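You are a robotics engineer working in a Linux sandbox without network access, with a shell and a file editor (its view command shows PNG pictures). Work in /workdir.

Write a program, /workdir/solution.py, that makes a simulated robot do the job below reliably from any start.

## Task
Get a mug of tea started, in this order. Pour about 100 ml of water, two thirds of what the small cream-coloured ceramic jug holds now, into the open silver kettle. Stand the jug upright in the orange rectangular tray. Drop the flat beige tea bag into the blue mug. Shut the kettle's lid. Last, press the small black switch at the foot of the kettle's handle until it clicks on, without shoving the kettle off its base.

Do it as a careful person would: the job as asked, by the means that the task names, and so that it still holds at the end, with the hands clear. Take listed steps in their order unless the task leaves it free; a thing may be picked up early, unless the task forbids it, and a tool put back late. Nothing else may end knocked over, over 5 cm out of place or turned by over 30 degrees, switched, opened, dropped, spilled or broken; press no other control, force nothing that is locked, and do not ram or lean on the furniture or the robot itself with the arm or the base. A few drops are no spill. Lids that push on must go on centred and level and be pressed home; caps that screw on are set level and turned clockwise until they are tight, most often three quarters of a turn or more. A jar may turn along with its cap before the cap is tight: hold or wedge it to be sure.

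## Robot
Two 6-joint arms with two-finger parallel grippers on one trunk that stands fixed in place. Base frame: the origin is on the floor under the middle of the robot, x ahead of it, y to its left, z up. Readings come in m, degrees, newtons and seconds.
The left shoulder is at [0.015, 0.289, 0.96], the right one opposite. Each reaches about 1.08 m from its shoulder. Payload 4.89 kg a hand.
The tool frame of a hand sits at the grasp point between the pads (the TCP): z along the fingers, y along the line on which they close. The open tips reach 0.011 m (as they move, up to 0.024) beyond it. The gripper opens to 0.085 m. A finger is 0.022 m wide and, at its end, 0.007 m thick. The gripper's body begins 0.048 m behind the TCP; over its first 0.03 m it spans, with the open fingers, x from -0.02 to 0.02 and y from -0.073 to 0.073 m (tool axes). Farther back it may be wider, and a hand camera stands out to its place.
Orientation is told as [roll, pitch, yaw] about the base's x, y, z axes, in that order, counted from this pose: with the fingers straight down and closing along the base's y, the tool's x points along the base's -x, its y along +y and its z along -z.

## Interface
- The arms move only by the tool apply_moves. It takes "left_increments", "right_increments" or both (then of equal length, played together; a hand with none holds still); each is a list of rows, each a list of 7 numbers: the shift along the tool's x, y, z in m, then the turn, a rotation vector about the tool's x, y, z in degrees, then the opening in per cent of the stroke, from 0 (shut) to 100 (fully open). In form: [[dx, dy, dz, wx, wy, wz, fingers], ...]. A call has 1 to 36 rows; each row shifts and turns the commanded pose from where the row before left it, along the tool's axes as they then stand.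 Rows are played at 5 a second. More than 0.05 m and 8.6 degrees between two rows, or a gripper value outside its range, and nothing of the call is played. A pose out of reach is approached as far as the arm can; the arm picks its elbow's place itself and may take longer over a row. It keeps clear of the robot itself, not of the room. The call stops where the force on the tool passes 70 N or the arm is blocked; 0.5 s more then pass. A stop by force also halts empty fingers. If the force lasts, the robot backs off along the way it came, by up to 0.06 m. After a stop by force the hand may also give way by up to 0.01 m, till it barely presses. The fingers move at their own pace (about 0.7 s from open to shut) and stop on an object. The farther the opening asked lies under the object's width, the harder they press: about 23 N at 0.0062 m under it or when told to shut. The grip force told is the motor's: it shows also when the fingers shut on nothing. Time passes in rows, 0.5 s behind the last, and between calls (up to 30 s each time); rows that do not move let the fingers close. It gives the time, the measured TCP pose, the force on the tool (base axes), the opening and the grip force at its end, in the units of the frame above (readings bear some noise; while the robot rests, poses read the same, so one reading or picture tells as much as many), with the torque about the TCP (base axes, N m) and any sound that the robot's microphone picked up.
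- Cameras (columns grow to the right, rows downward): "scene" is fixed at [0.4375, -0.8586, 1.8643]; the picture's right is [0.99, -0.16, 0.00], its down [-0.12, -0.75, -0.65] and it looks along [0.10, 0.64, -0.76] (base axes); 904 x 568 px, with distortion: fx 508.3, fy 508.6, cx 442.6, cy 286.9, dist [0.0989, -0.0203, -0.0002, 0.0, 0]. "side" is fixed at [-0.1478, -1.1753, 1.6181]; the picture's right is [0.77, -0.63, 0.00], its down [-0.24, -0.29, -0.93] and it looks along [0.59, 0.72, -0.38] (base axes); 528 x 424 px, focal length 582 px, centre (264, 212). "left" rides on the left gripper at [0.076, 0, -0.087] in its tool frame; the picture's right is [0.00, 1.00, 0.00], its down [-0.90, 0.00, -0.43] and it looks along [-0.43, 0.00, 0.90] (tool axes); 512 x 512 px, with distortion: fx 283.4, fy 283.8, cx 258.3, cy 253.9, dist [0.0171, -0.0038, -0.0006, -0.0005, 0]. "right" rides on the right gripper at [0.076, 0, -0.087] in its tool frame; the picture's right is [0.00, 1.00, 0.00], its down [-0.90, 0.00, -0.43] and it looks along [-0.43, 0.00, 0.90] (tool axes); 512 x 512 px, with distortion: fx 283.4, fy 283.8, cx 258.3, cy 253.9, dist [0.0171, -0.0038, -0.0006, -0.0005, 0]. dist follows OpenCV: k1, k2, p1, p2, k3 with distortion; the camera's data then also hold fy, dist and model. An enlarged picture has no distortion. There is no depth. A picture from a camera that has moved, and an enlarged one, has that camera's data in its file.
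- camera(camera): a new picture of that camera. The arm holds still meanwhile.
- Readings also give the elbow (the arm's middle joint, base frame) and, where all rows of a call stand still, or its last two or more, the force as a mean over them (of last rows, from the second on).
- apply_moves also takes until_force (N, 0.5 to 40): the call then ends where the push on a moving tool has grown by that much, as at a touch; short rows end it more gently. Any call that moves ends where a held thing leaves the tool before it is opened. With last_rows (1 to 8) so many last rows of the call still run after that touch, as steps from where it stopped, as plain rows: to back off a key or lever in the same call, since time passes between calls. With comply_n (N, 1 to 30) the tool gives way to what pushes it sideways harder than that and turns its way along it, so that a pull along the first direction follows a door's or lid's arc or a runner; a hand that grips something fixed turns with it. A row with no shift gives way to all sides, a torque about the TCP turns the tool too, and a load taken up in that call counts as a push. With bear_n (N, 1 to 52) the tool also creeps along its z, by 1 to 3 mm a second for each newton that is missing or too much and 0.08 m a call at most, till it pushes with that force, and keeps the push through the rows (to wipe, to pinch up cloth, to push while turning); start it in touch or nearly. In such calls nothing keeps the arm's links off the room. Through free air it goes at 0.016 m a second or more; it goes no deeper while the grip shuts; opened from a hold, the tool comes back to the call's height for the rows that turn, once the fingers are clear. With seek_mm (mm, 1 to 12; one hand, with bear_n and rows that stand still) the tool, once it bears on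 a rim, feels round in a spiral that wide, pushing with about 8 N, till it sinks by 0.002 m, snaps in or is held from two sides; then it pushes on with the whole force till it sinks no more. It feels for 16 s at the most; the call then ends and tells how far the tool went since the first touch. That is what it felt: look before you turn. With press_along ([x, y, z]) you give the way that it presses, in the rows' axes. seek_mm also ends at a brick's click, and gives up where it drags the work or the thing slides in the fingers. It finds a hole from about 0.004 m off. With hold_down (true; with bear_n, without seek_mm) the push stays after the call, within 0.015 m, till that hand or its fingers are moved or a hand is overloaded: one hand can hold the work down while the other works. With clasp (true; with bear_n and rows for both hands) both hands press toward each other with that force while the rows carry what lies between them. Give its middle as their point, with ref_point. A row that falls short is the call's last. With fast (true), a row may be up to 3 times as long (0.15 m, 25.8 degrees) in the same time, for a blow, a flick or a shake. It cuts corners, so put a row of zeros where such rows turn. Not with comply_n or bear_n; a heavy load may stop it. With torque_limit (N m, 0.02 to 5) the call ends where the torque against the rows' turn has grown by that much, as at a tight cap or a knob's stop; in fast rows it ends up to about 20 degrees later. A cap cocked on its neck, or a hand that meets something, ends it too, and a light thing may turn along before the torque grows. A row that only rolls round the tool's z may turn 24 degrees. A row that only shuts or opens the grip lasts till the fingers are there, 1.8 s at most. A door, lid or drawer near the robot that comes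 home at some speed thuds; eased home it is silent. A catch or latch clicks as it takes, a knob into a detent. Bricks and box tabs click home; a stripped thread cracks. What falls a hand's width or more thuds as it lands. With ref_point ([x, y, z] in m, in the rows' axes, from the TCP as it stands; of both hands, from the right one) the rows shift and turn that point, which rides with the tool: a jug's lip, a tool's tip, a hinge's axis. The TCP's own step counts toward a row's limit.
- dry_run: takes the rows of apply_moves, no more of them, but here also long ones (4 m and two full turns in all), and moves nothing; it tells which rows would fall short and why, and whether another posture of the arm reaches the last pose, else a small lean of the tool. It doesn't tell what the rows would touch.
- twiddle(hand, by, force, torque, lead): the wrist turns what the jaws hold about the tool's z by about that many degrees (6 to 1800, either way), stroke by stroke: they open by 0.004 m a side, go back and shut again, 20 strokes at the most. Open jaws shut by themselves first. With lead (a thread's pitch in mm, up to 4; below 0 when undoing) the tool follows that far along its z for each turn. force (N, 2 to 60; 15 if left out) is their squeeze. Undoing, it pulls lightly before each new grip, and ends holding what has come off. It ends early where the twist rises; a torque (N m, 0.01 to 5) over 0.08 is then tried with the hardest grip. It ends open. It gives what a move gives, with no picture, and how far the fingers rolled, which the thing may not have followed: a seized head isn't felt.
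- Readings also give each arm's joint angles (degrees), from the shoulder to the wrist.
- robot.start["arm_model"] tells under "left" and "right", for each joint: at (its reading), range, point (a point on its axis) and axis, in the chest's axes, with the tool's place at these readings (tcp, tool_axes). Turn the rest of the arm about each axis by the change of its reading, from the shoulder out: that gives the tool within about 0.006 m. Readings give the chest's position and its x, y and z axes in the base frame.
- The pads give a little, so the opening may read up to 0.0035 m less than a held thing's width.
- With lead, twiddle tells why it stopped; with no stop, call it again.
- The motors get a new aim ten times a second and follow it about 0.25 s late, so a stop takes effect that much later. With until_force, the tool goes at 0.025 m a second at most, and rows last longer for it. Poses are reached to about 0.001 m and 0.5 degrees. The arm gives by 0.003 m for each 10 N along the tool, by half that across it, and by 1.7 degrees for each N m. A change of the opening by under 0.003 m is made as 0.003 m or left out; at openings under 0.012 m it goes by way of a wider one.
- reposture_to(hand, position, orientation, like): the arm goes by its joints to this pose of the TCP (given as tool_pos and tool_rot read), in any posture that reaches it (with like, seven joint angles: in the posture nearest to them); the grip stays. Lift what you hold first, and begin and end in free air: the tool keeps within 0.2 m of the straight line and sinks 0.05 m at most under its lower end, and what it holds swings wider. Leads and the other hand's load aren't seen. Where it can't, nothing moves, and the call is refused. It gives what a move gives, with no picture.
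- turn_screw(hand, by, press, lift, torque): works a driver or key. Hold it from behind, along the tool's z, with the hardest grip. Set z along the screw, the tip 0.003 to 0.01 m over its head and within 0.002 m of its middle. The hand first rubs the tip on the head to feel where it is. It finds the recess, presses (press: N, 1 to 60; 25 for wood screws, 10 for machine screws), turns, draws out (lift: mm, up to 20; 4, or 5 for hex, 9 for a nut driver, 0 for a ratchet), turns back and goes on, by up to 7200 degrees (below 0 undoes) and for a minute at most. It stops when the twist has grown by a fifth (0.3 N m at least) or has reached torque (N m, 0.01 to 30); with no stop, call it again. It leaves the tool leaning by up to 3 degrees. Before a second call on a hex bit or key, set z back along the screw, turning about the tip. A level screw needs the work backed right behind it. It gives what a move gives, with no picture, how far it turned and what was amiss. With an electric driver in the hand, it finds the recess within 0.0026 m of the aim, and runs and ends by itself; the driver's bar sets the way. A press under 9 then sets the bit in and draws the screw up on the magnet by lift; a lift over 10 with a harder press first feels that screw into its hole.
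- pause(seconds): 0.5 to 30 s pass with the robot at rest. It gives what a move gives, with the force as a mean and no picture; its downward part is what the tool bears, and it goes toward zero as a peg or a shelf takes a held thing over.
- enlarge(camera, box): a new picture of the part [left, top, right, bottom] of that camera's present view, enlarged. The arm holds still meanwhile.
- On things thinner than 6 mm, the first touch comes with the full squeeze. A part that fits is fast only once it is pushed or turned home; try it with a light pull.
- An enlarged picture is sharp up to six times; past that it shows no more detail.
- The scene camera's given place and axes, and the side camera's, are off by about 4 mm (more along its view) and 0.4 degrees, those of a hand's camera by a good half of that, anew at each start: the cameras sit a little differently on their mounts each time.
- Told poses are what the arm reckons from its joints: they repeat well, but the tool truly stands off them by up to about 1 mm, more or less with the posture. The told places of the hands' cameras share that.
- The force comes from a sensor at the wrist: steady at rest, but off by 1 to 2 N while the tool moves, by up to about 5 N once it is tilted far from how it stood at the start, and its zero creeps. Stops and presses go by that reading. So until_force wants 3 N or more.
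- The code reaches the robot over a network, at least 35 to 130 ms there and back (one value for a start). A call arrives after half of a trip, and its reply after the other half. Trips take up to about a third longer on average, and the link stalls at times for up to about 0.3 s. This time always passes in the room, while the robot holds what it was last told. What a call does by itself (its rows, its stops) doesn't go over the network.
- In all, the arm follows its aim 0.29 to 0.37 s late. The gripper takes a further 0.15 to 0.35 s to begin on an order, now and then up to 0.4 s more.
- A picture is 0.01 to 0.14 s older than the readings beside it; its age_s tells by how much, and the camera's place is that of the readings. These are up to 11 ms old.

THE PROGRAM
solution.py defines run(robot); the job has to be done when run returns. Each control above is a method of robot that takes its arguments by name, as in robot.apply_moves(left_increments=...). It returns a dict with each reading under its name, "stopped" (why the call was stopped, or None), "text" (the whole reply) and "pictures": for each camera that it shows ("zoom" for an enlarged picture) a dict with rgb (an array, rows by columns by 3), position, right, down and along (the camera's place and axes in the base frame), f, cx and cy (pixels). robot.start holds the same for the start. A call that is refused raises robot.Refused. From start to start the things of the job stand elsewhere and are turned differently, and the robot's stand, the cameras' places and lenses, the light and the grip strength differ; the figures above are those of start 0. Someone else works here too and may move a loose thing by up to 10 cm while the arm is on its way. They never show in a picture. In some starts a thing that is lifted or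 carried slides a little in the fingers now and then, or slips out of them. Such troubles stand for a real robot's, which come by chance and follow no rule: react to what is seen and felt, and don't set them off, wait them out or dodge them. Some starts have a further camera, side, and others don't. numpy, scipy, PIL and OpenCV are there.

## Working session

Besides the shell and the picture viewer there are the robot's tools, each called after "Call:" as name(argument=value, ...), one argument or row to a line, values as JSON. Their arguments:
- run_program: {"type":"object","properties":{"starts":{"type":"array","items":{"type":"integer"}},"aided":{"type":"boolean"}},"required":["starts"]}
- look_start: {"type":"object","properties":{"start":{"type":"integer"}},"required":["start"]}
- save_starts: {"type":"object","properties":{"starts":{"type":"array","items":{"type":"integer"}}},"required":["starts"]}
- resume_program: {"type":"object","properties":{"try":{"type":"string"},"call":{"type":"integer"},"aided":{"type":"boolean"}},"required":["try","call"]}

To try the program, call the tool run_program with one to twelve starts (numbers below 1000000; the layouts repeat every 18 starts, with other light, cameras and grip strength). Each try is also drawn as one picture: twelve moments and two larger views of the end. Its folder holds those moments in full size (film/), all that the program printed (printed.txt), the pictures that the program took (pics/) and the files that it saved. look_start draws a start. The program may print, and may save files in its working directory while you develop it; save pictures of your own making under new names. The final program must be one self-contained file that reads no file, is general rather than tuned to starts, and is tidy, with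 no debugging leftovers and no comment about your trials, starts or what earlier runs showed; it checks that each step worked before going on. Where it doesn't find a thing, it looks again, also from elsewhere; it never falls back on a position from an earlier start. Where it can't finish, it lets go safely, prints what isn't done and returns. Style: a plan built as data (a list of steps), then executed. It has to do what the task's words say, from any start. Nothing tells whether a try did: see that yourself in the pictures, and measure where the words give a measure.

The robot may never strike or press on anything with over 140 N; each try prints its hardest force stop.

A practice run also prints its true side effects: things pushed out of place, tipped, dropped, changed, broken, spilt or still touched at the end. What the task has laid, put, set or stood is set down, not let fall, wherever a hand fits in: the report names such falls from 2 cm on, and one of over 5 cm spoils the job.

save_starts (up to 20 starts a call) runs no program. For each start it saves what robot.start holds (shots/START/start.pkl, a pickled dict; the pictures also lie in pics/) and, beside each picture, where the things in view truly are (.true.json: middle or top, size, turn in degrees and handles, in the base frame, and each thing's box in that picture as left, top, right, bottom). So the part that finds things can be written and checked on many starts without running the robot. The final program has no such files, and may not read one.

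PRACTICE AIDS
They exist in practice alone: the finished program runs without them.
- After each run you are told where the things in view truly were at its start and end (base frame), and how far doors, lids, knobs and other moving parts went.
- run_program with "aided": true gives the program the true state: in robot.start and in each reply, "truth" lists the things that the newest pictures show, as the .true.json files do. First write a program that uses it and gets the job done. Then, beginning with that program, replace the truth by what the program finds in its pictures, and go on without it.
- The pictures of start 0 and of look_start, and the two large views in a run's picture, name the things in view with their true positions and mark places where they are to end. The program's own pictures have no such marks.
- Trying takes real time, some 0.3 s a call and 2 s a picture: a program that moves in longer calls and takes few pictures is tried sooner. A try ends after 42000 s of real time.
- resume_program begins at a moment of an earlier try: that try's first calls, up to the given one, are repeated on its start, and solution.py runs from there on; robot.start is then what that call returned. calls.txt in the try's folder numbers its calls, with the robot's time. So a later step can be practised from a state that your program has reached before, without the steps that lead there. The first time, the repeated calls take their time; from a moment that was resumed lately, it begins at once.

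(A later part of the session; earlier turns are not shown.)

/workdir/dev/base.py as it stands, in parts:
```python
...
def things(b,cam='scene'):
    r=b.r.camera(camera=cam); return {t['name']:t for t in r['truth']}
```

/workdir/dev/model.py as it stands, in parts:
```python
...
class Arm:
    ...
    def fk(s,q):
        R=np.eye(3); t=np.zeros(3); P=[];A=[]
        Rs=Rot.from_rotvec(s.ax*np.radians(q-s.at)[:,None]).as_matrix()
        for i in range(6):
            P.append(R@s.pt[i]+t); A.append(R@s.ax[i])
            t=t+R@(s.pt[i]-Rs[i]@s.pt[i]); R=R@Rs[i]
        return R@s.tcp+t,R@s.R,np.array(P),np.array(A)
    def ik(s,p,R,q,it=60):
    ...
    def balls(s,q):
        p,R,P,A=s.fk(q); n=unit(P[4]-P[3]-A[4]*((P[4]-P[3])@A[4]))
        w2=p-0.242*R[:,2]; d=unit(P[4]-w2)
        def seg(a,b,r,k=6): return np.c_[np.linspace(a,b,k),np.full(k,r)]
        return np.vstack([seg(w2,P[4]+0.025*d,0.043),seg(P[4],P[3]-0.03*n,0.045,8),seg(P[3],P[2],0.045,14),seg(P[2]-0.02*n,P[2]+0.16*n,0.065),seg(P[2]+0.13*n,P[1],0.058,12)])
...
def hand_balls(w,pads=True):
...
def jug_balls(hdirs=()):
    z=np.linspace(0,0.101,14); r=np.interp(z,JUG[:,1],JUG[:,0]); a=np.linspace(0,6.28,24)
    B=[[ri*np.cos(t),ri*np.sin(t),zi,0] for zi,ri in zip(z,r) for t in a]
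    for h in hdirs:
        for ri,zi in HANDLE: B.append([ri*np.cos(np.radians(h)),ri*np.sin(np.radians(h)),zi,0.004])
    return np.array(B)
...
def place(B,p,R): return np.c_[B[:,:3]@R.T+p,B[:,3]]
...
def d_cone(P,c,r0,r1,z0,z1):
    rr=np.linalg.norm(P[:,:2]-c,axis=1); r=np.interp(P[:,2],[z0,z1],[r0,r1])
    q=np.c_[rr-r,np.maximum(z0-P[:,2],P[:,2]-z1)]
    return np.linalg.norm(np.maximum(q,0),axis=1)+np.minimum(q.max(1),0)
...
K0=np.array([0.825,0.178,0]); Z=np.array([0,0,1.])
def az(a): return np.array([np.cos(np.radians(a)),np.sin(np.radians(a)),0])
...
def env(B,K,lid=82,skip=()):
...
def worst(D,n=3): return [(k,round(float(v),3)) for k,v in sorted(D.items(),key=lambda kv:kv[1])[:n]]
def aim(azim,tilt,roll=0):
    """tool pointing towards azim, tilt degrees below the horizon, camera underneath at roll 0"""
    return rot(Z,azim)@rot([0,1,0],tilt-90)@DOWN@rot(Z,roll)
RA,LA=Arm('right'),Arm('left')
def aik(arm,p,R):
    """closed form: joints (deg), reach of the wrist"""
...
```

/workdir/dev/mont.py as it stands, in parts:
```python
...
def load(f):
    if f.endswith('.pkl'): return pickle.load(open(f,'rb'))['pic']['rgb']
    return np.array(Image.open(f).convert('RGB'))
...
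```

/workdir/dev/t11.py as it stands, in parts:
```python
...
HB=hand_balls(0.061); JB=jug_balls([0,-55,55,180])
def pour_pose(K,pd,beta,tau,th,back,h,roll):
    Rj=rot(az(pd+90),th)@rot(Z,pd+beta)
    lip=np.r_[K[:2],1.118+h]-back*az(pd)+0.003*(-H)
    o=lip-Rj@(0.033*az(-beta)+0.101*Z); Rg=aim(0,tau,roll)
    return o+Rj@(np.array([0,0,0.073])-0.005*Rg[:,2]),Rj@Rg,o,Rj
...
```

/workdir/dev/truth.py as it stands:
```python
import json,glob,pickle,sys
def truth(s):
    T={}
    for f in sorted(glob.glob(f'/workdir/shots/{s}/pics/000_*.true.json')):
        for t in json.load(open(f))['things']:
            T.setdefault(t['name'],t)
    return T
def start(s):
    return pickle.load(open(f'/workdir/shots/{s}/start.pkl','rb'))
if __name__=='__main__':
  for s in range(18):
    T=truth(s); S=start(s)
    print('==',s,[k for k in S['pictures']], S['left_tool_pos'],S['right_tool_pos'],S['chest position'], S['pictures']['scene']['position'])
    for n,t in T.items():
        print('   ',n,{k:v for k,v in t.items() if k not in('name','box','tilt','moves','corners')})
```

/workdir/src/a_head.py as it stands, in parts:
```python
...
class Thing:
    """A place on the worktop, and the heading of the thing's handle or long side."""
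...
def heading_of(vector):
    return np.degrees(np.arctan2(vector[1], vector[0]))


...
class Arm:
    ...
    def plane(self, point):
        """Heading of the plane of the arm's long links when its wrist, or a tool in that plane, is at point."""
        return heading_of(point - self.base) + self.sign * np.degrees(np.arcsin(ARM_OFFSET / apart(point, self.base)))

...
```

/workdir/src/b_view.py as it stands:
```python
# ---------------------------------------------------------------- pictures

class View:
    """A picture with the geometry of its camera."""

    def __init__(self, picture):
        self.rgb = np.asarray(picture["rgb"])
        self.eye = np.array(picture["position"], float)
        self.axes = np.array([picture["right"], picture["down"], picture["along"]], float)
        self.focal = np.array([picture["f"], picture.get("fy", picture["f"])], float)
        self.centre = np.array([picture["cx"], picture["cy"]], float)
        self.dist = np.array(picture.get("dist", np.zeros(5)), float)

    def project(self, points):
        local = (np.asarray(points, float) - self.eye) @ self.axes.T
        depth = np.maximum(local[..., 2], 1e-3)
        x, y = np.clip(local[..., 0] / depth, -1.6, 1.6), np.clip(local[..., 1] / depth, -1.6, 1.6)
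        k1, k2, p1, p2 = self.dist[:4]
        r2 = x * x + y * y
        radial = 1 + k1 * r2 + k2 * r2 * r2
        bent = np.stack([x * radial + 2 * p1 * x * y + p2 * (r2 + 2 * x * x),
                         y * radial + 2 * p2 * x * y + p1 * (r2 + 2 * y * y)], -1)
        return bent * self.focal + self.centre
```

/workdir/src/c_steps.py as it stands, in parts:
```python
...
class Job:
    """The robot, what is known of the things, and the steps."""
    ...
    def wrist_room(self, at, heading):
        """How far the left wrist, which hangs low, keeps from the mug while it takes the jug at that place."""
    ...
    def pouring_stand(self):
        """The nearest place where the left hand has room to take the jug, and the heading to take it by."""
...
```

```bash
cd /workdir/dev; cat > t21.py <<'E'
from model import *
import sys,pickle
S=az(-54); SW=az(36)
def HBw(w):
    B=hand_balls(w); return B[(np.arange(len(B))%3==0)|(B[:,2]>-0.005)]
HBS={w:HBw(w) for w in (0,0.03,0.06,0.085)}
def tipz(w):
    ang=np.arcsin(0.037/0.05715)-np.arcsin((w/2-0.0055)/0.05715)
    return 0.0614+0.037*np.sin(ang)+0.0436*np.cos(ang)+0.0443-0.138
def pose(a,tilt,roll,w,r=0.117,l=0.0):
    R=aim(a,tilt,roll)
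    ys=(-0.0075,0.0075) if w==0 else (-w/2-0.007,-w/2,w/2,w/2+0.007)
    cs=np.array([[sx*0.011,y,tipz(w)] for sx in(-1,1) for y in ys])@R.T
    k=np.exp(-(cs[:,2]-cs[:,2].min())/0.001); c=k@cs/k.sum()
    return K0+r*S+l*SW+0.955*Z-np.r_[c[:2],cs[:,2].min()],R
def fore(arm,q):
    P=arm.fk(q)[2]; L=np.linspace(P[2],P[3],20); m=(L[:,0]>0.47)&(L[:,0]<0.76)
    return L[m,2].min()-0.04-1.028 if m.any() else 0.1
if __name__=='__main__':
  KS=[(0.825,0.178),(0.825,0.278),(0.875,0.228),(0.925,0.078)]
  res={K:[] for K in KS}
  for w in HBS:
   for a in range(-20,111,6):
    for tilt in range(10,76,5):
      for roll in range(-180,180,20):
        p,R=pose(a,tilt,roll,w)
        if min(aik(arm,p+np.r_[K,0]-K0,R)[1] for K in KS[1:] for arm in(RA,LA))>0.815: continue
        D=env(place(HBS[w],p,R),K0)
        if min(D.values())<0.002: continue
        for K in KS:
          for nm,arm,ik in(('R',RA,aik),('Rf',RA,aikf),('L',LA,aik),('Lf',LA,aikf)):
            q,L=ik(arm,p+np.r_[K,0]-K0,R)
            if L>0.812 or abs(q[5])>172: continue
            E=dict(D)
            for k,v in env(arm.balls(q),K).items(): E[k]=min(E[k],v)
            res[K].append((round(min(E.values()),4),nm,w,a,tilt,roll,round(L,3),round(fore(arm,q),3),worst(E),q.round()))
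  pickle.dump(res,open('t21.pkl','wb'))
E
time python3 t21.py; python3 - <<'E'
import pickle
res=pickle.load(open('/workdir/dev/t21.pkl','rb'))
for K,rs in res.items():
    print(K,len(rs))
    for r in sorted(rs,key=lambda r:-r[0])[:4]: print('  ',*r)
    print('  with forearm above jug')
    for r in sorted([r for r in rs if r[7]>0.005 or r[1][0]=='L'],key=lambda r:-r[0])[:8]: print('  ',*r)
E
```

```text
(0.825, 0.178) 166
   0.0123 R 0 82 35 100 0.755 0.016 [('bottle', 0.012), ('handle', 0.014), ('kettle', 0.021)] [ 11.  60.  45. 130.  39.  41.]
   0.0116 R 0 82 35 120 0.759 0.017 [('bottle', 0.012), ('handle', 0.013), ('cup1', 0.021)] [ 11.  60.  43. 129.  39.  61.]
   0.0104 R 0 82 40 120 0.768 0.037 [('handle', 0.01), ('bottle', 0.014), ('kettle', 0.021)] [ 12.  61.  40. 123.  44.  60.]
   0.0101 R 0.03 82 30 100 0.756 0.003 [('bottle', 0.01), ('handle', 0.011), ('cup1', 0.013)] [ 11.  61.  45. 135.  35.  44.]
  with forearm above jug
   0.0123 R 0 82 35 100 0.755 0.016 [('bottle', 0.012), ('handle', 0.014), ('kettle', 0.021)] [ 11.  60.  45. 130.  39.  41.]
   0.0116 R 0 82 35 120 0.759 0.017 [('bottle', 0.012), ('handle', 0.013), ('cup1', 0.021)] [ 11.  60.  43. 129.  39.  61.]
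   0.0104 R 0 82 40 120 0.768 0.037 [('handle', 0.01), ('bottle', 0.014), ('kettle', 0.021)] [ 12.  61.  40. 123.  44.  60.]
   0.0093 R 0.03 76 35 120 0.756 0.017 [('handle', 0.009), ('cup1', 0.014), ('bottle', 0.015)] [ 12.  60.  44. 137.  43.  70.]
   0.0085 R 0 76 35 120 0.744 0.009 [('handle', 0.008), ('cup1', 0.012), ('bottle', 0.02)] [ 12.  59.  49. 139.  42.  70.]
   0.0084 R 0 82 40 100 0.764 0.036 [('handle', 0.008), ('bottle', 0.014), ('kettle', 0.02)] [ 12.  60.  41. 124.  44.  40.]
   0.0078 R 0.06 82 30 100 0.766 0.015 [('handle', 0.008), ('bottle', 0.012), ('cup1', 0.012)] [ 11.  62.  41. 133.  35.  45.]
   0.0077 L 0 58 30 80 0.797 0.016 [('handle', 0.008), ('cup1', 0.009), ('kettle', 0.016)] [ 28.  69.  25. 101. 150.   2.]
(0.825, 0.278) 296
   0.0123 R 0 82 35 100 0.799 0.001 [('bottle', 0.012), ('handle', 0.014), ('cup1', 0.019)] [ 18.  71.  24. 127.  42.  50.]
   0.0116 L 0 64 30 80 0.766 0.016 [('handle', 0.012), ('cup1', 0.015), ('cup2', 0.018)] [ 22.  61.  41. 109. 150.   2.]
   0.0116 R 0 82 35 120 0.803 0.001 [('bottle', 0.012), ('handle', 0.013), ('cup1', 0.019)] [ 18.  72.  22. 125.  42.  70.]
   0.0111 L 0.03 70 25 120 0.784 0.033 [('handle', 0.011), ('cup2', 0.012), ('cup1', 0.019)] [ 22.  64.  32.  92. 155. -25.]
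  with forearm above jug
   0.0116 L 0 64 30 80 0.766 0.016 [('handle', 0.012), ('cup1', 0.015), ('cup2', 0.018)] [ 22.  61.  41. 109. 150.   2.]
   0.0111 L 0.03 70 25 120 0.784 0.033 [('handle', 0.011), ('cup2', 0.012), ('cup1', 0.019)] [ 22.  64.  32.  92. 155. -25.]
   0.0106 L 0.03 64 25 80 0.762 0.007 [('handle', 0.011), ('cup1', 0.012), ('cup2', 0.017)] [ 22.  61.  42. 111. 155.   1.]
   0.0104 R 0 82 40 120 0.811 0.008 [('handle', 0.01), ('bottle', 0.014), ('kettle', 0.021)] [ 19.  74.  14. 116.  47.  68.]
   0.0088 L 0 70 30 100 0.774 0.037 [('handle', 0.009), ('cup1', 0.014), ('cup2', 0.018)] [ 22.  62.  37.  95. 150.  -6.]
   0.0086 L 0.03 70 30 120 0.785 0.048 [('handle', 0.009), ('lid', 0.018), ('kettle', 0.021)] [ 21.  63.  32.  93. 150. -27.]
   0.0084 R 0 82 40 100 0.808 0.018 [('handle', 0.008), ('bottle', 0.014), ('kettle', 0.02)] [ 19.  73.  17. 118.  47.  48.]
   0.0083 L 0.06 70 20 80 0.786 0.026 [('cup2', 0.008), ('handle', 0.009), ('cup1', 0.018)] [ 22.  65.  32.  90. 160.  17.]
(0.875, 0.228) 70
   0.0085 R 0 76 35 100 0.808 -0.006 [('handle', 0.009), ('cup1', 0.011), ('kettle', 0.02)] [ 14.  75.  17. 126.  44.  53.]
   0.0085 R 0 76 35 120 0.811 -0.008 [('handle', 0.008), ('cup1', 0.011), ('bottle', 0.02)] [ 14.  76.  13. 124.  44.  73.]
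   0.0077 L 0 58 30 80 0.811 -0.001 [('handle', 0.008), ('cup1', 0.009), ('kettle', 0.022)] [ 24.  75.  14. 103. 149.  -6.]
   0.0056 L 0.03 58 25 80 0.808 -0.007 [('handle', 0.006), ('cup1', 0.007), ('kettle', 0.025)] [ 24.  75.  17. 108. 154.  -9.]
  with forearm above jug
   0.0077 L 0 58 30 80 0.811 -0.001 [('handle', 0.008), ('cup1', 0.009), ('kettle', 0.022)] [ 24.  75.  14. 103. 149.  -6.]
   0.0056 L 0.03 58 25 80 0.808 -0.007 [('handle', 0.006), ('cup1', 0.007), ('kettle', 0.025)] [ 24.  75.  17. 108. 154.  -9.]
   0.0048 L 0.03 58 25 140 0.812 -0.009 [('handle', 0.005), ('cup1', 0.006), ('cup2', 0.024)] [ 24.  77.  13. 107. 154. -68.]
   0.0037 L 0 52 30 80 0.791 -0.009 [('handle', 0.004), ('cup1', 0.004), ('kettle', 0.021)] [ 23.  69.  29. 122. 147. -18.]
   0.003 L 0 58 30 140 0.802 0.009 [('handle', 0.003), ('cup1', 0.009), ('kettle', 0.022)] [ 23.  71.  22. 108. 149. -67.]
   0.0024 Rf 0 28 10 140 0.804 0.043 [('handle', 0.002), ('cup1', 0.004), ('kettle', 0.005)] [ 24.  69.  20. -10. -86. -41.]
   0.0024 Lf 0 28 10 140 0.799 0.044 [('handle', 0.002), ('cup1', 0.004), ('kettle', 0.005)] [  22.   68.   24.  -14. -139.   52.]
   -0.0054 L 0.06 58 20 120 0.811 -0.023 [('cup1', -0.005), ('handle', 0.004), ('kettle', 0.021)] [ 24.  78.  13. 112. 159. -52.]
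(0.925, 0.078) 82
   0.0085 R 0 76 35 100 0.803 0.012 [('handle', 0.009), ('cup1', 0.019), ('kettle', 0.02)] [  4.  72.  21. 117.  39.  40.]
   0.0085 R 0 76 35 120 0.807 0.011 [('handle', 0.008), ('cup1', 0.019), ('bottle', 0.02)] [  4.  73.  18. 115.  39.  60.]
   0.0079 R 0 70 35 80 0.802 0.004 [('cup1', 0.008), ('handle', 0.009), ('bottle', 0.015)] [  4.  72.  22. 124.  42.  28.]
   0.0078 R 0.03 76 30 120 0.811 -0.006 [('cup1', 0.008), ('bottle', 0.013), ('handle', 0.014)] [  4.  76.  14. 118.  34.  63.]
  with forearm above jug
   0.0085 R 0 76 35 100 0.803 0.012 [('handle', 0.009), ('cup1', 0.019), ('kettle', 0.02)] [  4.  72.  21. 117.  39.  40.]
   0.0085 R 0 76 35 120 0.807 0.011 [('handle', 0.008), ('cup1', 0.019), ('bottle', 0.02)] [  4.  73.  18. 115.  39.  60.]
   0.0051 R 0.03 70 35 120 0.804 0.013 [('handle', 0.005), ('cup1', 0.013), ('kettle', 0.021)] [  5.  72.  21. 124.  42.  69.]
   0.0038 R 0 70 35 120 0.792 0.009 [('handle', 0.004), ('cup1', 0.011), ('kettle', 0.021)] [  5.  69.  29. 128.  42.  69.]
   0.0034 R 0 76 40 100 0.812 0.011 [('handle', 0.003), ('kettle', 0.019), ('bottle', 0.024)] [  5.  74.  13. 108.  44.  38.]
   0.0033 R 0 70 35 100 0.788 0.008 [('handle', 0.003), ('cup1', 0.011), ('kettle', 0.019)] [  5.  68.  31. 129.  42.  49.]
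   0.0028 R 0 70 40 80 0.811 0.009 [('handle', 0.003), ('bottle', 0.015), ('cup1', 0.024)] [  5.  74.  14. 115.  46.  26.]
   0.0028 R 0.03 76 35 100 0.811 0.006 [('handle', 0.003), ('kettle', 0.017), ('bottle', 0.022)] [  5.  74.  14. 113.  39.  41.]
real	0m40.948s
user	0m41.059s
sys	0m0.044s
```

```bash
cd /workdir/dev; cat > t22.py <<'E'
from t21 import *
from scipy.optimize import minimize
HBS[0]=hand_balls(0)
def jugc(q,J):
    P=RA.fk(q)[2]; L=np.linspace(P[2],P[3],60)
    return (d_cone(L,J,0.033,0.033,0.92,1.028)-0.038).min()
def ev(x,K,J,full=False):
    a,t,ro=x[:3]; r,l=x[3]/1000,x[4]/1000
    p,R=pose(a,t,ro,0,r,l); D=env(place(HBS[0],p,R),K0)
    q,L=aik(RA,p+np.r_[K,0]-K0,R)
    for k,v in env(RA.balls(q),K).items(): D[k]=min(D[k],v)
    D['jug']=jugc(q,J)
    if full: return worst(D,4),round(L,3),q.round()
    return -(min(D.values())-max(L-0.809,0)*2-max(abs(r-.116)-.002,0)*3-max(abs(l)-.003,0)*3)
if __name__=='__main__':
  for K,J in [((0.875,0.228),(0.655,-0.33)),((0.875,0.228),(0.64,-0.29)),((0.825,0.278),(0.68,-0.44)),((0.925,0.078),(0.68,-0.42)),((0.825,0.178),(0.6,-0.37))]:
    print(K,J)
    for x0 in [(76,35,100,117,0),(76,35,80,117,0),(76,35,130,117,0)]:
        r=minimize(ev,x0,args=(K,J),method='Nelder-Mead',options=dict(maxfev=250,initial_simplex=np.vstack([x0,x0+np.diag([3,3,10,1,2])])))
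        print('   ',r.x.round(1),round(-r.fun,4),*ev(r.x,K,J,True))
E
time python3 t22.py
```

```text
(0.875, 0.228) (0.655, -0.33)
    [ 75.5  33.1 110.6 118.    3. ] 0.0056 [('handle', 0.006), ('jug', 0.006), ('cup1', 0.006), ('bottle', 0.017)] 0.809 [ 14.  76.  16. 128.  43.  66.]
    [ 72.2  33.5  85.5 118.   -3. ] 0.0059 [('handle', 0.006), ('jug', 0.006), ('cup1', 0.006), ('bottle', 0.016)] 0.806 [ 14.  75.  19. 132.  45.  44.]
    [ 74.2  32.3 135.9 118.   -1.1] 0.0053 [('handle', 0.005), ('jug', 0.005), ('cup1', 0.005), ('cup2', 0.02)] 0.806 [ 14.  75.  19. 132.  43.  93.]
(0.875, 0.228) (0.64, -0.29)
    [ 75.8  35.6 112.2 118.   -2.7] 0.0028 [('jug', 0.003), ('handle', 0.003), ('cup1', 0.014), ('bottle', 0.02)] 0.808 [ 14.  74.  17. 125.  44.  65.]
    [ 74.6  35.7 111.5 118.   -0.6] 0.0027 [('handle', 0.003), ('jug', 0.003), ('cup1', 0.012), ('bottle', 0.021)] 0.807 [ 15.  74.  18. 127.  45.  66.]
    [ 72.9  35.8 134.6 118.   -1.9] 0.0026 [('jug', 0.003), ('handle', 0.003), ('cup1', 0.01), ('kettle', 0.024)] 0.807 [ 15.  74.  18. 128.  46.  91.]
(0.825, 0.278) (0.68, -0.44)
    [ 80.7  29.9 114.6 118.   -0.6] 0.0086 [('handle', 0.009), ('bottle', 0.009), ('cup2', 0.009), ('cup1', 0.014)] 0.792 [ 17.  71.  29. 137.  39.  69.]
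    [ 77.3  31.7  88.4 117.9  -3. ] 0.0104 [('bottle', 0.01), ('handle', 0.01), ('cup2', 0.01), ('cup1', 0.012)] 0.79 [ 17.  70.  30. 139.  42.  46.]
    [ 80.   30.  133.7 118.    1.3] 0.0099 [('handle', 0.01), ('cup2', 0.01), ('bottle', 0.01), ('cup1', 0.013)] 0.796 [ 17.  72.  26. 136.  39.  89.]
(0.925, 0.078) (0.68, -0.42)
    [ 77.5  32.1 111.2 118.    2.4] 0.0069 [('jug', 0.007), ('handle', 0.007), ('cup1', 0.013), ('bottle', 0.014)] 0.807 [  4.  74.  18. 116.  36.  50.]
    [ 73.5  34.5  85.4 118.    0.7] 0.007 [('handle', 0.007), ('jug', 0.007), ('cup1', 0.011), ('bottle', 0.011)] 0.809 [  4.  75.  16. 118.  39.  29.]
    [ 76.9  32.5 134.4 118.   -0.5] 0.0068 [('jug', 0.007), ('handle', 0.007), ('cup1', 0.014), ('bottle', 0.018)] 0.809 [  4.  74.  16. 115.  36.  74.]
(0.825, 0.178) (0.6, -0.37)
    [ 79.9  30.  112.6 118.    1.8] 0.009 [('handle', 0.009), ('bottle', 0.009), ('cup1', 0.009), ('cup2', 0.01)] 0.747 [ 11.  61.  48. 140.  36.  60.]
    [ 76.7  32.   87.6 118.   -3. ] 0.0101 [('cup1', 0.01), ('handle', 0.01), ('bottle', 0.01), ('cup2', 0.012)] 0.745 [ 11.  60.  49. 141.  39.  38.]
    [ 80.3  29.6 134.3 117.7   1.2] 0.0099 [('handle', 0.01), ('bottle', 0.01), ('cup2', 0.01), ('cup1', 0.01)] 0.752 [ 10.  61.  46. 139.  35.  81.]
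real	0m13.095s
user	0m13.163s
sys	0m0.068s
```

```bash
cd /workdir/dev; cat t14.py; cat ../runs/009_start116/printed.txt; cat > off.py <<'E'
"""offline Job with true places"""
import sys,types; sys.path.insert(0,'/workdir/dev')
import numpy as np
from truth import truth,start
def load(*tails):
    src=''.join(open('/workdir/src/'+f).read() for f in('a_head.py','b_view.py','c_steps.py')+tails)
    m=types.ModuleType('sol'); sys.modules['sol']=m; exec(compile(src,'sol','exec'),m.__dict__); return m
def true_thing(m,t):
    name=t['name']; c=np.r_[t['centre'][:2],m.COUNTER]; az=m.az
    if name == 'milk jug': return m.Thing(c - 0.0125 * az(t['yaw'] + 90.), t['yaw'] + 90.)
    if name == 'kettle': return m.Thing(c - 0.0295 * az(t['yaw']), t['yaw'])
    if name == 'mug': return m.Thing(c - 0.0195 * az(t['yaw']), t['yaw'])
    if name == 'tea bag':
        q = np.array(t['corners']); d = max((q[0] - q[1], q[1] - q[2]), key=np.linalg.norm)
        return m.Thing(c, m.heading_of(d))
    return m.Thing(c, t['yaw'])
NAMES={'jug':'milk jug','tray':'parts tray','mug':'mug','tea bag':'tea bag','kettle':'kettle'}
def job(m,s):
    r=types.SimpleNamespace(start=start(s)); j=m.Job(r); T=truth(s)
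    for k,n in NAMES.items():
        if k=='kettle': j.kettle=true_thing(m,T[n])
        else: j.things[k]=true_thing(m,T[n])
    return j
E
python3 - <<'E'
from off import *
m=load(); np.set_printoptions(precision=3,suppress=True)
for s in range(18):
    j=job(m,s); m.bare=lambda v,at,r: at[0]>j.kettle.at[0]-0.32; j.overviews=[0]
    at=j.things['jug'].at
    try: r=j.pouring_stand(); r=(r[0]-at,round(j.left.plane(r[0])-r[1]))
    except m.Trouble as e: r=e
    print(s,at[:2],j.things['mug'].at[:2],[round(j.wrist_room(at,j.left.plane(at)-k),3) for k in(22,32,42)],r)
E
```

```text
from t11 import *
from truth import truth
HO=hand_balls(0.085)
def lay(s):
    T=truth(s); j=T['milk jug']; J=np.array(j['centre'])-0.0125*az(j['yaw']+90)
    K=np.array(T['kettle']['centre'])-0.0295*az(-78); m=T['mug']; M=np.array(m['centre'])-0.019*az(m['yaw'])
    return J,K,M,j['yaw']+90
if __name__=='__main__':
 for tau in(25,30):
  print('tau',tau)
  for s in range(18):
    J,K,M,hd=lay(s); out=[]
    for al in(-85,-75,-65,-55,-45,-35):
        R=aim(al,tau,180); D={}; j6=[]
        for back in(0,0.08):
            p=np.r_[J[:2],0.994]-(0.005+back)*R[:,2]
            q,L=aik(LA,p,R); j6.append(q[5]%360)
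            for nm,B in(('h',place(HO,p,R)),('a',LA.balls(q)[:28])):
                E=env(B,K); E['mug']=(d_cone(B[:,:3],M[:2],0.04,0.04,0.92,1.012)-B[:,3]).min()
                for k,v in E.items(): D[nm+'_'+k]=min(v,D.get(nm+'_'+k,9))
        w=worst(D,1)[0]; out.append('%4d %3d %-9s%.3f'%(al,max(j6),*w))
    print('%2d'%s,np.round(J[:2],2),'|'.join(out))
Trouble while trying to pour the water into the kettle: there is no room to take the jug 30.2
Trouble while trying to pour the water into the kettle: there is no room to take the jug 51.5
Trouble while trying to pour the water into the kettle: there is no room to take the jug 74.5
Trouble while trying to pour the water into the kettle: there is no room to take the jug 95.2
0 [ 0.525 -0.188] [0.577 0.393] [np.float64(0.105), np.float64(0.073), np.float64(0.05)] (array([0., 0., 0.]), 22)
1 [ 0.641 -0.06 ] [0.63  0.421] [np.float64(0.074), np.float64(0.046), np.float64(0.021)] (array([0., 0., 0.]), 22)
2 [ 0.527 -0.099] [0.481 0.51 ] [np.float64(0.111), np.float64(0.082), np.float64(0.065)] (array([0., 0., 0.]), 22)
3 [ 0.49  -0.257] [0.578 0.442] [np.float64(0.197), np.float64(0.168), np.float64(0.149)] (array([0., 0., 0.]), 22)
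4 [ 0.621 -0.283] [0.599 0.394] [np.float64(0.159), np.float64(0.132), np.float64(0.119)] (array([0., 0., 0.]), 22)
5 [ 0.567 -0.176] [0.538 0.365] [np.float64(0.042), np.float64(0.013), np.float64(0.002)] (array([0., 0., 0.]), 22)
6 [0.523 0.033] [0.536 0.249] [np.float64(0.054), np.float64(0.034), np.float64(0.017)] (array([0., 0., 0.]), 22)
7 [ 0.567 -0.066] [0.64  0.447] [np.float64(0.138), np.float64(0.111), np.float64(0.088)] (array([0., 0., 0.]), 22)
8 [ 0.635 -0.094] [0.537 0.225] [np.float64(-0.05), np.float64(-0.05), np.float64(-0.042)] there is no room to take the jug
9 [ 0.589 -0.175] [0.552 0.28 ] [np.float64(-0.018), np.float64(-0.034), np.float64(-0.039)] (array([-0.04, -0.06,  0.  ]), 22)
10 [ 0.568 -0.154] [0.576 0.449] [np.float64(0.12), np.float64(0.088), np.float64(0.066)] (array([0., 0., 0.]), 22)
11 [ 0.592 -0.187] [0.575 0.454] [np.float64(0.138), np.float64(0.108), np.float64(0.088)] (array([0., 0., 0.]), 22)
12 [ 0.591 -0.11 ] [0.58 0.37] [np.float64(0.041), np.float64(0.012), np.float64(-0.009)] (array([0., 0., 0.]), 22)
13 [ 0.655 -0.004] [0.613 0.421] [np.float64(0.039), np.float64(0.013), np.float64(-0.01)] (array([0., 0., 0.]), 22)
14 [ 0.493 -0.113] [0.528 0.433] [np.float64(0.091), np.float64(0.062), np.float64(0.042)] (array([0., 0., 0.]), 22)
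15 [ 0.639 -0.075] [0.556 0.523] [np.float64(0.117), np.float64(0.085), np.float64(0.064)] (array([0., 0., 0.]), 22)
16 [ 0.563 -0.147] [0.525 0.447] [np.float64(0.092), np.float64(0.063), np.float64(0.045)] (array([0., 0., 0.]), 22)
17 [ 0.626 -0.201] [0.67  0.436] [np.float64(0.166), np.float64(0.131), np.float64(0.105)] (array([0., 0., 0.]), 22)
```

```bash
cd /workdir/dev; python3 - <<'E'
from off import *
m=load(); np.set_printoptions(precision=3,suppress=True,linewidth=200)
j=job(m,8); at=j.things['jug'].at
for dip in (25,32,38):
  m.POUR_DIP=dip; print('dip',dip)
  for b in np.arange(0.1,-0.25,-0.04):
    print('%5.2f'%b,' '.join('%4d'%(1000*max(j.wrist_room(at+[a,b,0],j.left.plane(at+[a,b,0])-k) for k in(22,32,42,60))) for a in np.arange(-0.12,0.09,0.02)))
E
cat t11.py t13.py t15.py t16.py
```

```text
dip 25
 0.10   55   46   38   26    9   -3   -4   -6   -7   -8  -10
 0.06   48   32   16    0   -4   -5   -6   -8   -9  -10   -8
 0.02   16    1   -3   -5   -6   -7   -8   -9  -10   -8    0
-0.02   -4   -5   -6   -7   -8   -9  -10  -10   -5    4   17
-0.06   -6   -7   -8   -9  -10  -11   -8    0   11   24   36
-0.10   -9  -10  -10  -11   -6    0   10   22   33   44   57
-0.14   -8   -5    0    6   15   25   34   44   56   67   79
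-0.18   16   20   25   32   40   49   59   68   79   90  103
-0.22   43   47   52   59   66   75   84   95  106  117  130
dip 32
 0.10   63   56   44   29   26   28   26   25   24   23   22
 0.06   49   34   29   28   27   26   25   24   23   22   23
 0.02   30   28   27   26   25   24   23   23   22   24   29
-0.02   27   26   25   24   23   23   22   22   25   31   41
-0.06   25   24   23   23   22   22   24   29   36   46   57
-0.10   23   22   22   22   24   29   36   45   55   67   79
-0.14   26   27   30   35   41   49   58   68   79   91  102
-0.18   49   53   57   63   70   77   85   94  105  116  127
-0.22   78   81   86   92   98  106  114  122  132  142  152
dip 38
 0.10   70   64   51   38   41   47   51   50   49   48   48
 0.06   59   55   53   52   51   50   49   49   48   47   49
 0.02   53   52   51   50   50   49   48   48   47   49   54
-0.02   51   50   50   49   48   48   47   48   51   56   63
-0.06   49   49   48   48   47   47   50   54   61   69   78
-0.10   48   48   47   48   50   55   61   68   77   87   98
-0.14   54   55   58   61   66   73   80   89   99  109  121
-0.18   76   78   82   87   93  100  108  117  127  137  148
-0.22  107  110  114  118  124  131  138  146  155  165  175
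from model import *
print(LA.rng,RA.rng)
HB=hand_balls(0.061); JB=jug_balls([0,-55,55,180])
def pour_pose(K,pd,beta,tau,th,back,h,roll):
    Rj=rot(az(pd+90),th)@rot(Z,pd+beta)
    lip=np.r_[K[:2],1.118+h]-back*az(pd)+0.003*(-H)
    o=lip-Rj@(0.033*az(-beta)+0.101*Z); Rg=aim(0,tau,roll)
    return o+Rj@(np.array([0,0,0.073])-0.005*Rg[:,2]),Rj@Rg,o,Rj
KS=[(0.825,0.078),(0.825,0.278),(0.875,0.228),(0.925,0.078),(0.925,0.178)]
SCH=[(35,0.05,0.09),(50,0.025,0.072),(62,0.022,0.06),(84,0.022,0.05)]
def ev(A,pd,beta,tau,roll,sched=SCH):
    D={};Ls=[]
    for th,back,h in sched:
        p,R,o,Rj=pour_pose(K0,pd,beta,tau,th,back,h,roll)
        for nm,B in(('h',place(HB,p,R)),('j',place(JB,o,Rj))):
            for k,v in env(B,K0).items(): D[nm+'_'+k]=min(D.get(nm+'_'+k,9),v)
        l=[]
        for K in KS:
            q,L=aik(A,p+np.r_[K,0]-K0,R); l.append(L)
            for k,v in env(A.balls(q),K).items(): D['a_'+k]=min(D.get('a_'+k,9),v)
        Ls.append(l)
    return D,np.max(Ls,0),q
if __name__=='__main__':
  for A in(LA,RA):
    res=[]
    for tau in(15,25,35):
      for beta in(-65,-50,50,65):
        for pd in range(0,360,10):
            p,R,_,_=pour_pose(KS[2],pd,beta,tau,70,0.02,0.05,180)
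            if aik(A,p,R)[1]>0.84: continue
            D,L,q=ev(A,pd,beta,tau,180); D.pop('j_kettle'); res.append((min(D.values()),tau,beta,pd,L,worst(D),q.round()))
    res.sort(key=lambda r:-min(r[0],0.025)+max(r[4][:4].max()-0.79,0))
    for r in res[:16]: print(*r[1:])
    print()
from t11 import *
for tau,beta,pd in[(20,50,245),(25,55,245),(25,55,240)]:
  print(tau,beta,pd)
  for K in KS:
    for th,back,h,dx in[(0,0,0.08,-0.15),(20,0.05,0.1,-0.1),(35,0.05,0.09,0),(50,0.025,0.072,0),(62,0.022,0.06,0),(84,0.022,0.05,0)]:
        p,R,o,Rj=pour_pose(K,pd,beta,tau,th,back,h,180); p=p+[dx,0,0]; o=o+[dx,0,0]
        q,L=aik(LA,p,R)
        D={}
        for nm,B in(('h',place(HB,p,R)),('j',place(JB,o,Rj)),('a',LA.balls(q))):
            for k,v in env(B,K).items(): D[nm+'_'+k]=v
        print(K,th,q.round(),round(L,3),worst(D))
import t11
from t11 import *
R=aim(-20,25,180); p=np.array([0.6,-0.1,1.0]); q,L=aikf(LA,p,R); print(q,LA.fk(q)[0],LA.fk(q)[1]-R)
t11.aik=aikf
for A in(LA,RA):
    res=[]
    for tau in(10,20,30):
      for beta in(-65,-50,50,65):
        for pd in range(0,360,10):
            p,R,_,_=pour_pose(KS[2],pd,beta,tau,70,0.02,0.05,180)
            if aikf(A,p,R)[1]>0.86: continue
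            D,L,q=ev(A,pd,beta,tau,180); D.pop('j_kettle'); res.append((min(D.values()),tau,beta,pd,L,worst(D),q.round()))
    res.sort(key=lambda r:-min(r[0],0.025)+max(r[4][:4].max()-0.79,0))
    for r in res[:12]: print(*r[1:])
    print()
import numpy as np
JUG=np.array([(0.027,0),(0.0357,0.0235),(0.0342,0.036),(0.0304,0.059),(0.027,0.076),(0.033,0.101)])
for wall,floor in((0.003,0.004),(0.004,0.006)):
    z=np.arange(floor+0.00025,0.101,0.0005); r=np.interp(z,JUG[:,1],JUG[:,0])-wall
    V=np.cumsum(np.pi*r*r*0.0005)*1e6
    print([(zz,round(np.interp(zz,z,V))) for zz in(0.02,0.025,0.03,0.04,0.05,0.055,0.06,0.065,0.07,0.101)])
    for th in range(45,95,5):
        t=np.radians(th); hgt=z*np.cos(t)-r*np.sin(t)
        out=[]
        for lev in(hgt[-1],hgt[z>0.07].max()):
            x=np.clip((z*np.cos(t)-lev)/np.sin(t)/r,-1,1); A=r*r*(np.arccos(x)-x*np.sqrt(1-x*x)); out.append(round(A.sum()*0.0005*1e6))
        print(th,out,end='; ')
    print()
```

```bash
cd /workdir/dev; cat > t23.py <<'E'
from t11 import *
KS=[(0.825,0.078),(0.825,0.278),(0.875,0.128),(0.875,0.228),(0.925,0.078)]
JB=jug_balls([-10,20,50])
SCH=[(0,0.04,0.1,-0.14),(20,0.04,0.115,-0.07),(35,0.04,0.095,0),(50,0.017,0.076,0),(62,0.012,0.064,0),(80,0.012,0.053,0)]
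for tau in (25,30,33,36):
 for beta,pd in[(55,242),(55,235),(55,250),(48,242),(48,250),(62,242),(62,235)]:
  D={};Ls=[];j6=[];j5=[]
  for K in KS:
    l=[]
    for th,back,h,dx in SCH:
        p,R,o,Rj=pour_pose(K,pd,beta,tau,th,back,h,180); p=p+[dx,0,0]; o=o+[dx,0,0]
        q,L=aik(LA,p,R); l.append(L); j6.append(q[5]%360); j5.append(q[4])
        for nm,B in(('h',place(HB,p,R)),('j',place(JB,o,Rj)),('a',LA.balls(q))):
            for k,v in env(B,K).items(): D[nm+'_'+k]=min(v,D.get(nm+'_'+k,9))
    Ls.append(max(l))
  D.pop('j_kettle')
  print(tau,beta,pd,np.round(Ls,3),'j6',round(min(j6)),round(max(j6)),'j5',round(min(j5)),round(max(j5)),worst(D))
E
python3 t23.py
```

```text
[[-170.  170.]
 [ -95.  112.]
 [   2.  164.]
 [ -66.  273.]
 [-170.  170.]
 [-175.  175.]] [[-170.  170.]
 [ -95.  112.]
 [   2.  164.]
 [ -66.  273.]
 [-170.  170.]
 [-175.  175.]]
25 55 242 [0.681 0.669 0.717 0.711 0.769] j6 79 133 j5 25 98 [('j_spout', 0.017), ('h_cupboard', 0.025), ('j_lid', 0.03)]
25 55 235 [0.7   0.692 0.737 0.733 0.788] j6 73 122 j5 25 91 [('j_spout', 0.014), ('j_lid', 0.025), ('h_cupboard', 0.025)]
25 55 250 [0.663 0.645 0.697 0.688 0.75 ] j6 85 145 j5 26 106 [('j_spout', 0.023), ('h_lid', 0.03), ('h_cupboard', 0.031)]
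25 48 242 [0.704 0.698 0.741 0.737 0.792] j6 76 121 j5 25 98 [('h_cupboard', 0.009), ('j_spout', 0.017), ('a_cupboard', 0.024)]
25 48 250 [0.683 0.671 0.719 0.712 0.77 ] j6 82 134 j5 25 105 [('h_cupboard', 0.012), ('j_spout', 0.024), ('a_cupboard', 0.025)]
25 62 242 [0.661 0.644 0.696 0.688 0.75 ] j6 82 144 j5 26 98 [('j_spout', 0.017), ('j_lid', 0.03), ('h_lid', 0.034)]
25 62 235 [0.678 0.665 0.714 0.707 0.767] j6 78 134 j5 25 90 [('j_spout', 0.014), ('j_lid', 0.024), ('h_spout', 0.036)]
30 55 242 [0.69  0.674 0.725 0.717 0.777] j6 80 130 j5 30 104 [('h_cupboard', 0.012), ('j_spout', 0.017), ('a_cupboard', 0.026)]
30 55 235 [0.707 0.695 0.743 0.737 0.794] j6 75 119 j5 30 97 [('h_cupboard', 0.012), ('j_spout', 0.014), ('j_lid', 0.025)]
30 55 250 [0.674 0.653 0.707 0.697 0.76 ] j6 86 141 j5 31 112 [('h_cupboard', 0.017), ('h_lid', 0.023), ('j_spout', 0.023)]
30 48 242 [0.713 0.701 0.748 0.742 0.799] j6 77 118 j5 30 104 [('h_cupboard', -0.001), ('a_cupboard', 0.015), ('j_spout', 0.017)]
30 48 250 [0.694 0.678 0.728 0.72  0.78 ] j6 84 131 j5 30 112 [('h_cupboard', -0.001), ('a_cupboard', 0.015), ('j_spout', 0.024)]
30 62 242 [0.671 0.65  0.704 0.694 0.758] j6 84 140 j5 31 105 [('j_spout', 0.017), ('h_lid', 0.025), ('h_cupboard', 0.029)]
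30 62 235 [0.685 0.669 0.72  0.712 0.773] j6 79 130 j5 30 97 [('j_spout', 0.014), ('j_lid', 0.024), ('h_cupboard', 0.026)]
33 55 242 [0.696 0.678 0.73  0.721 0.782] j6 81 128 j5 33 108 [('h_cupboard', 0.004), ('j_spout', 0.017), ('a_cupboard', 0.02)]
33 55 235 [0.712 0.697 0.746 0.739 0.798] j6 76 118 j5 33 101 [('h_cupboard', 0.004), ('j_spout', 0.014), ('a_cupboard', 0.02)]
33 55 250 [0.681 0.658 0.713 0.702 0.766] j6 87 139 j5 34 116 [('h_cupboard', 0.009), ('h_lid', 0.019), ('a_cupboard', 0.02)]
33 48 242 [0.718 0.704 0.752 0.745 0.804] j6 78 117 j5 33 108 [('h_cupboard', -0.008), ('a_cupboard', 0.008), ('j_spout', 0.017)]
33 48 250 [0.701 0.682 0.734 0.725 0.786] j6 84 129 j5 33 115 [('h_cupboard', -0.008), ('a_cupboard', 0.008), ('h_lid', 0.021)]
33 62 242 [0.677 0.654 0.71  0.699 0.763] j6 84 138 j5 34 109 [('j_spout', 0.017), ('h_cupboard', 0.021), ('h_lid', 0.022)]
33 62 235 [0.691 0.672 0.725 0.716 0.778] j6 80 129 j5 33 101 [('j_spout', 0.014), ('h_cupboard', 0.018), ('j_lid', 0.024)]
36 55 242 [0.702 0.682 0.735 0.725 0.788] j6 82 127 j5 36 112 [('h_cupboard', -0.003), ('a_cupboard', 0.013), ('j_spout', 0.017)]
36 55 235 [0.717 0.7   0.751 0.742 0.803] j6 76 117 j5 36 105 [('h_cupboard', -0.003), ('a_cupboard', 0.013), ('j_spout', 0.014)]
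36 55 250 [0.689 0.664 0.72  0.708 0.773] j6 88 137 j5 37 120 [('h_cupboard', 0.002), ('a_cupboard', 0.013), ('h_lid', 0.015)]
36 48 242 [0.724 0.707 0.757 0.749 0.809] j6 78 116 j5 36 112 [('h_cupboard', -0.015), ('a_cupboard', 0.002), ('j_spout', 0.017)]
36 48 250 [0.708 0.687 0.74  0.73  0.792] j6 85 128 j5 36 119 [('h_cupboard', -0.015), ('a_cupboard', 0.002), ('h_lid', 0.016)]
36 62 242 [0.684 0.659 0.716 0.704 0.769] j6 85 137 j5 37 113 [('h_cupboard', 0.013), ('j_spout', 0.017), ('h_lid', 0.018)]
36 62 235 [0.696 0.675 0.729 0.719 0.783] j6 80 127 j5 36 105 [('h_cupboard', 0.01), ('j_spout', 0.014), ('h_lid', 0.021)]
```

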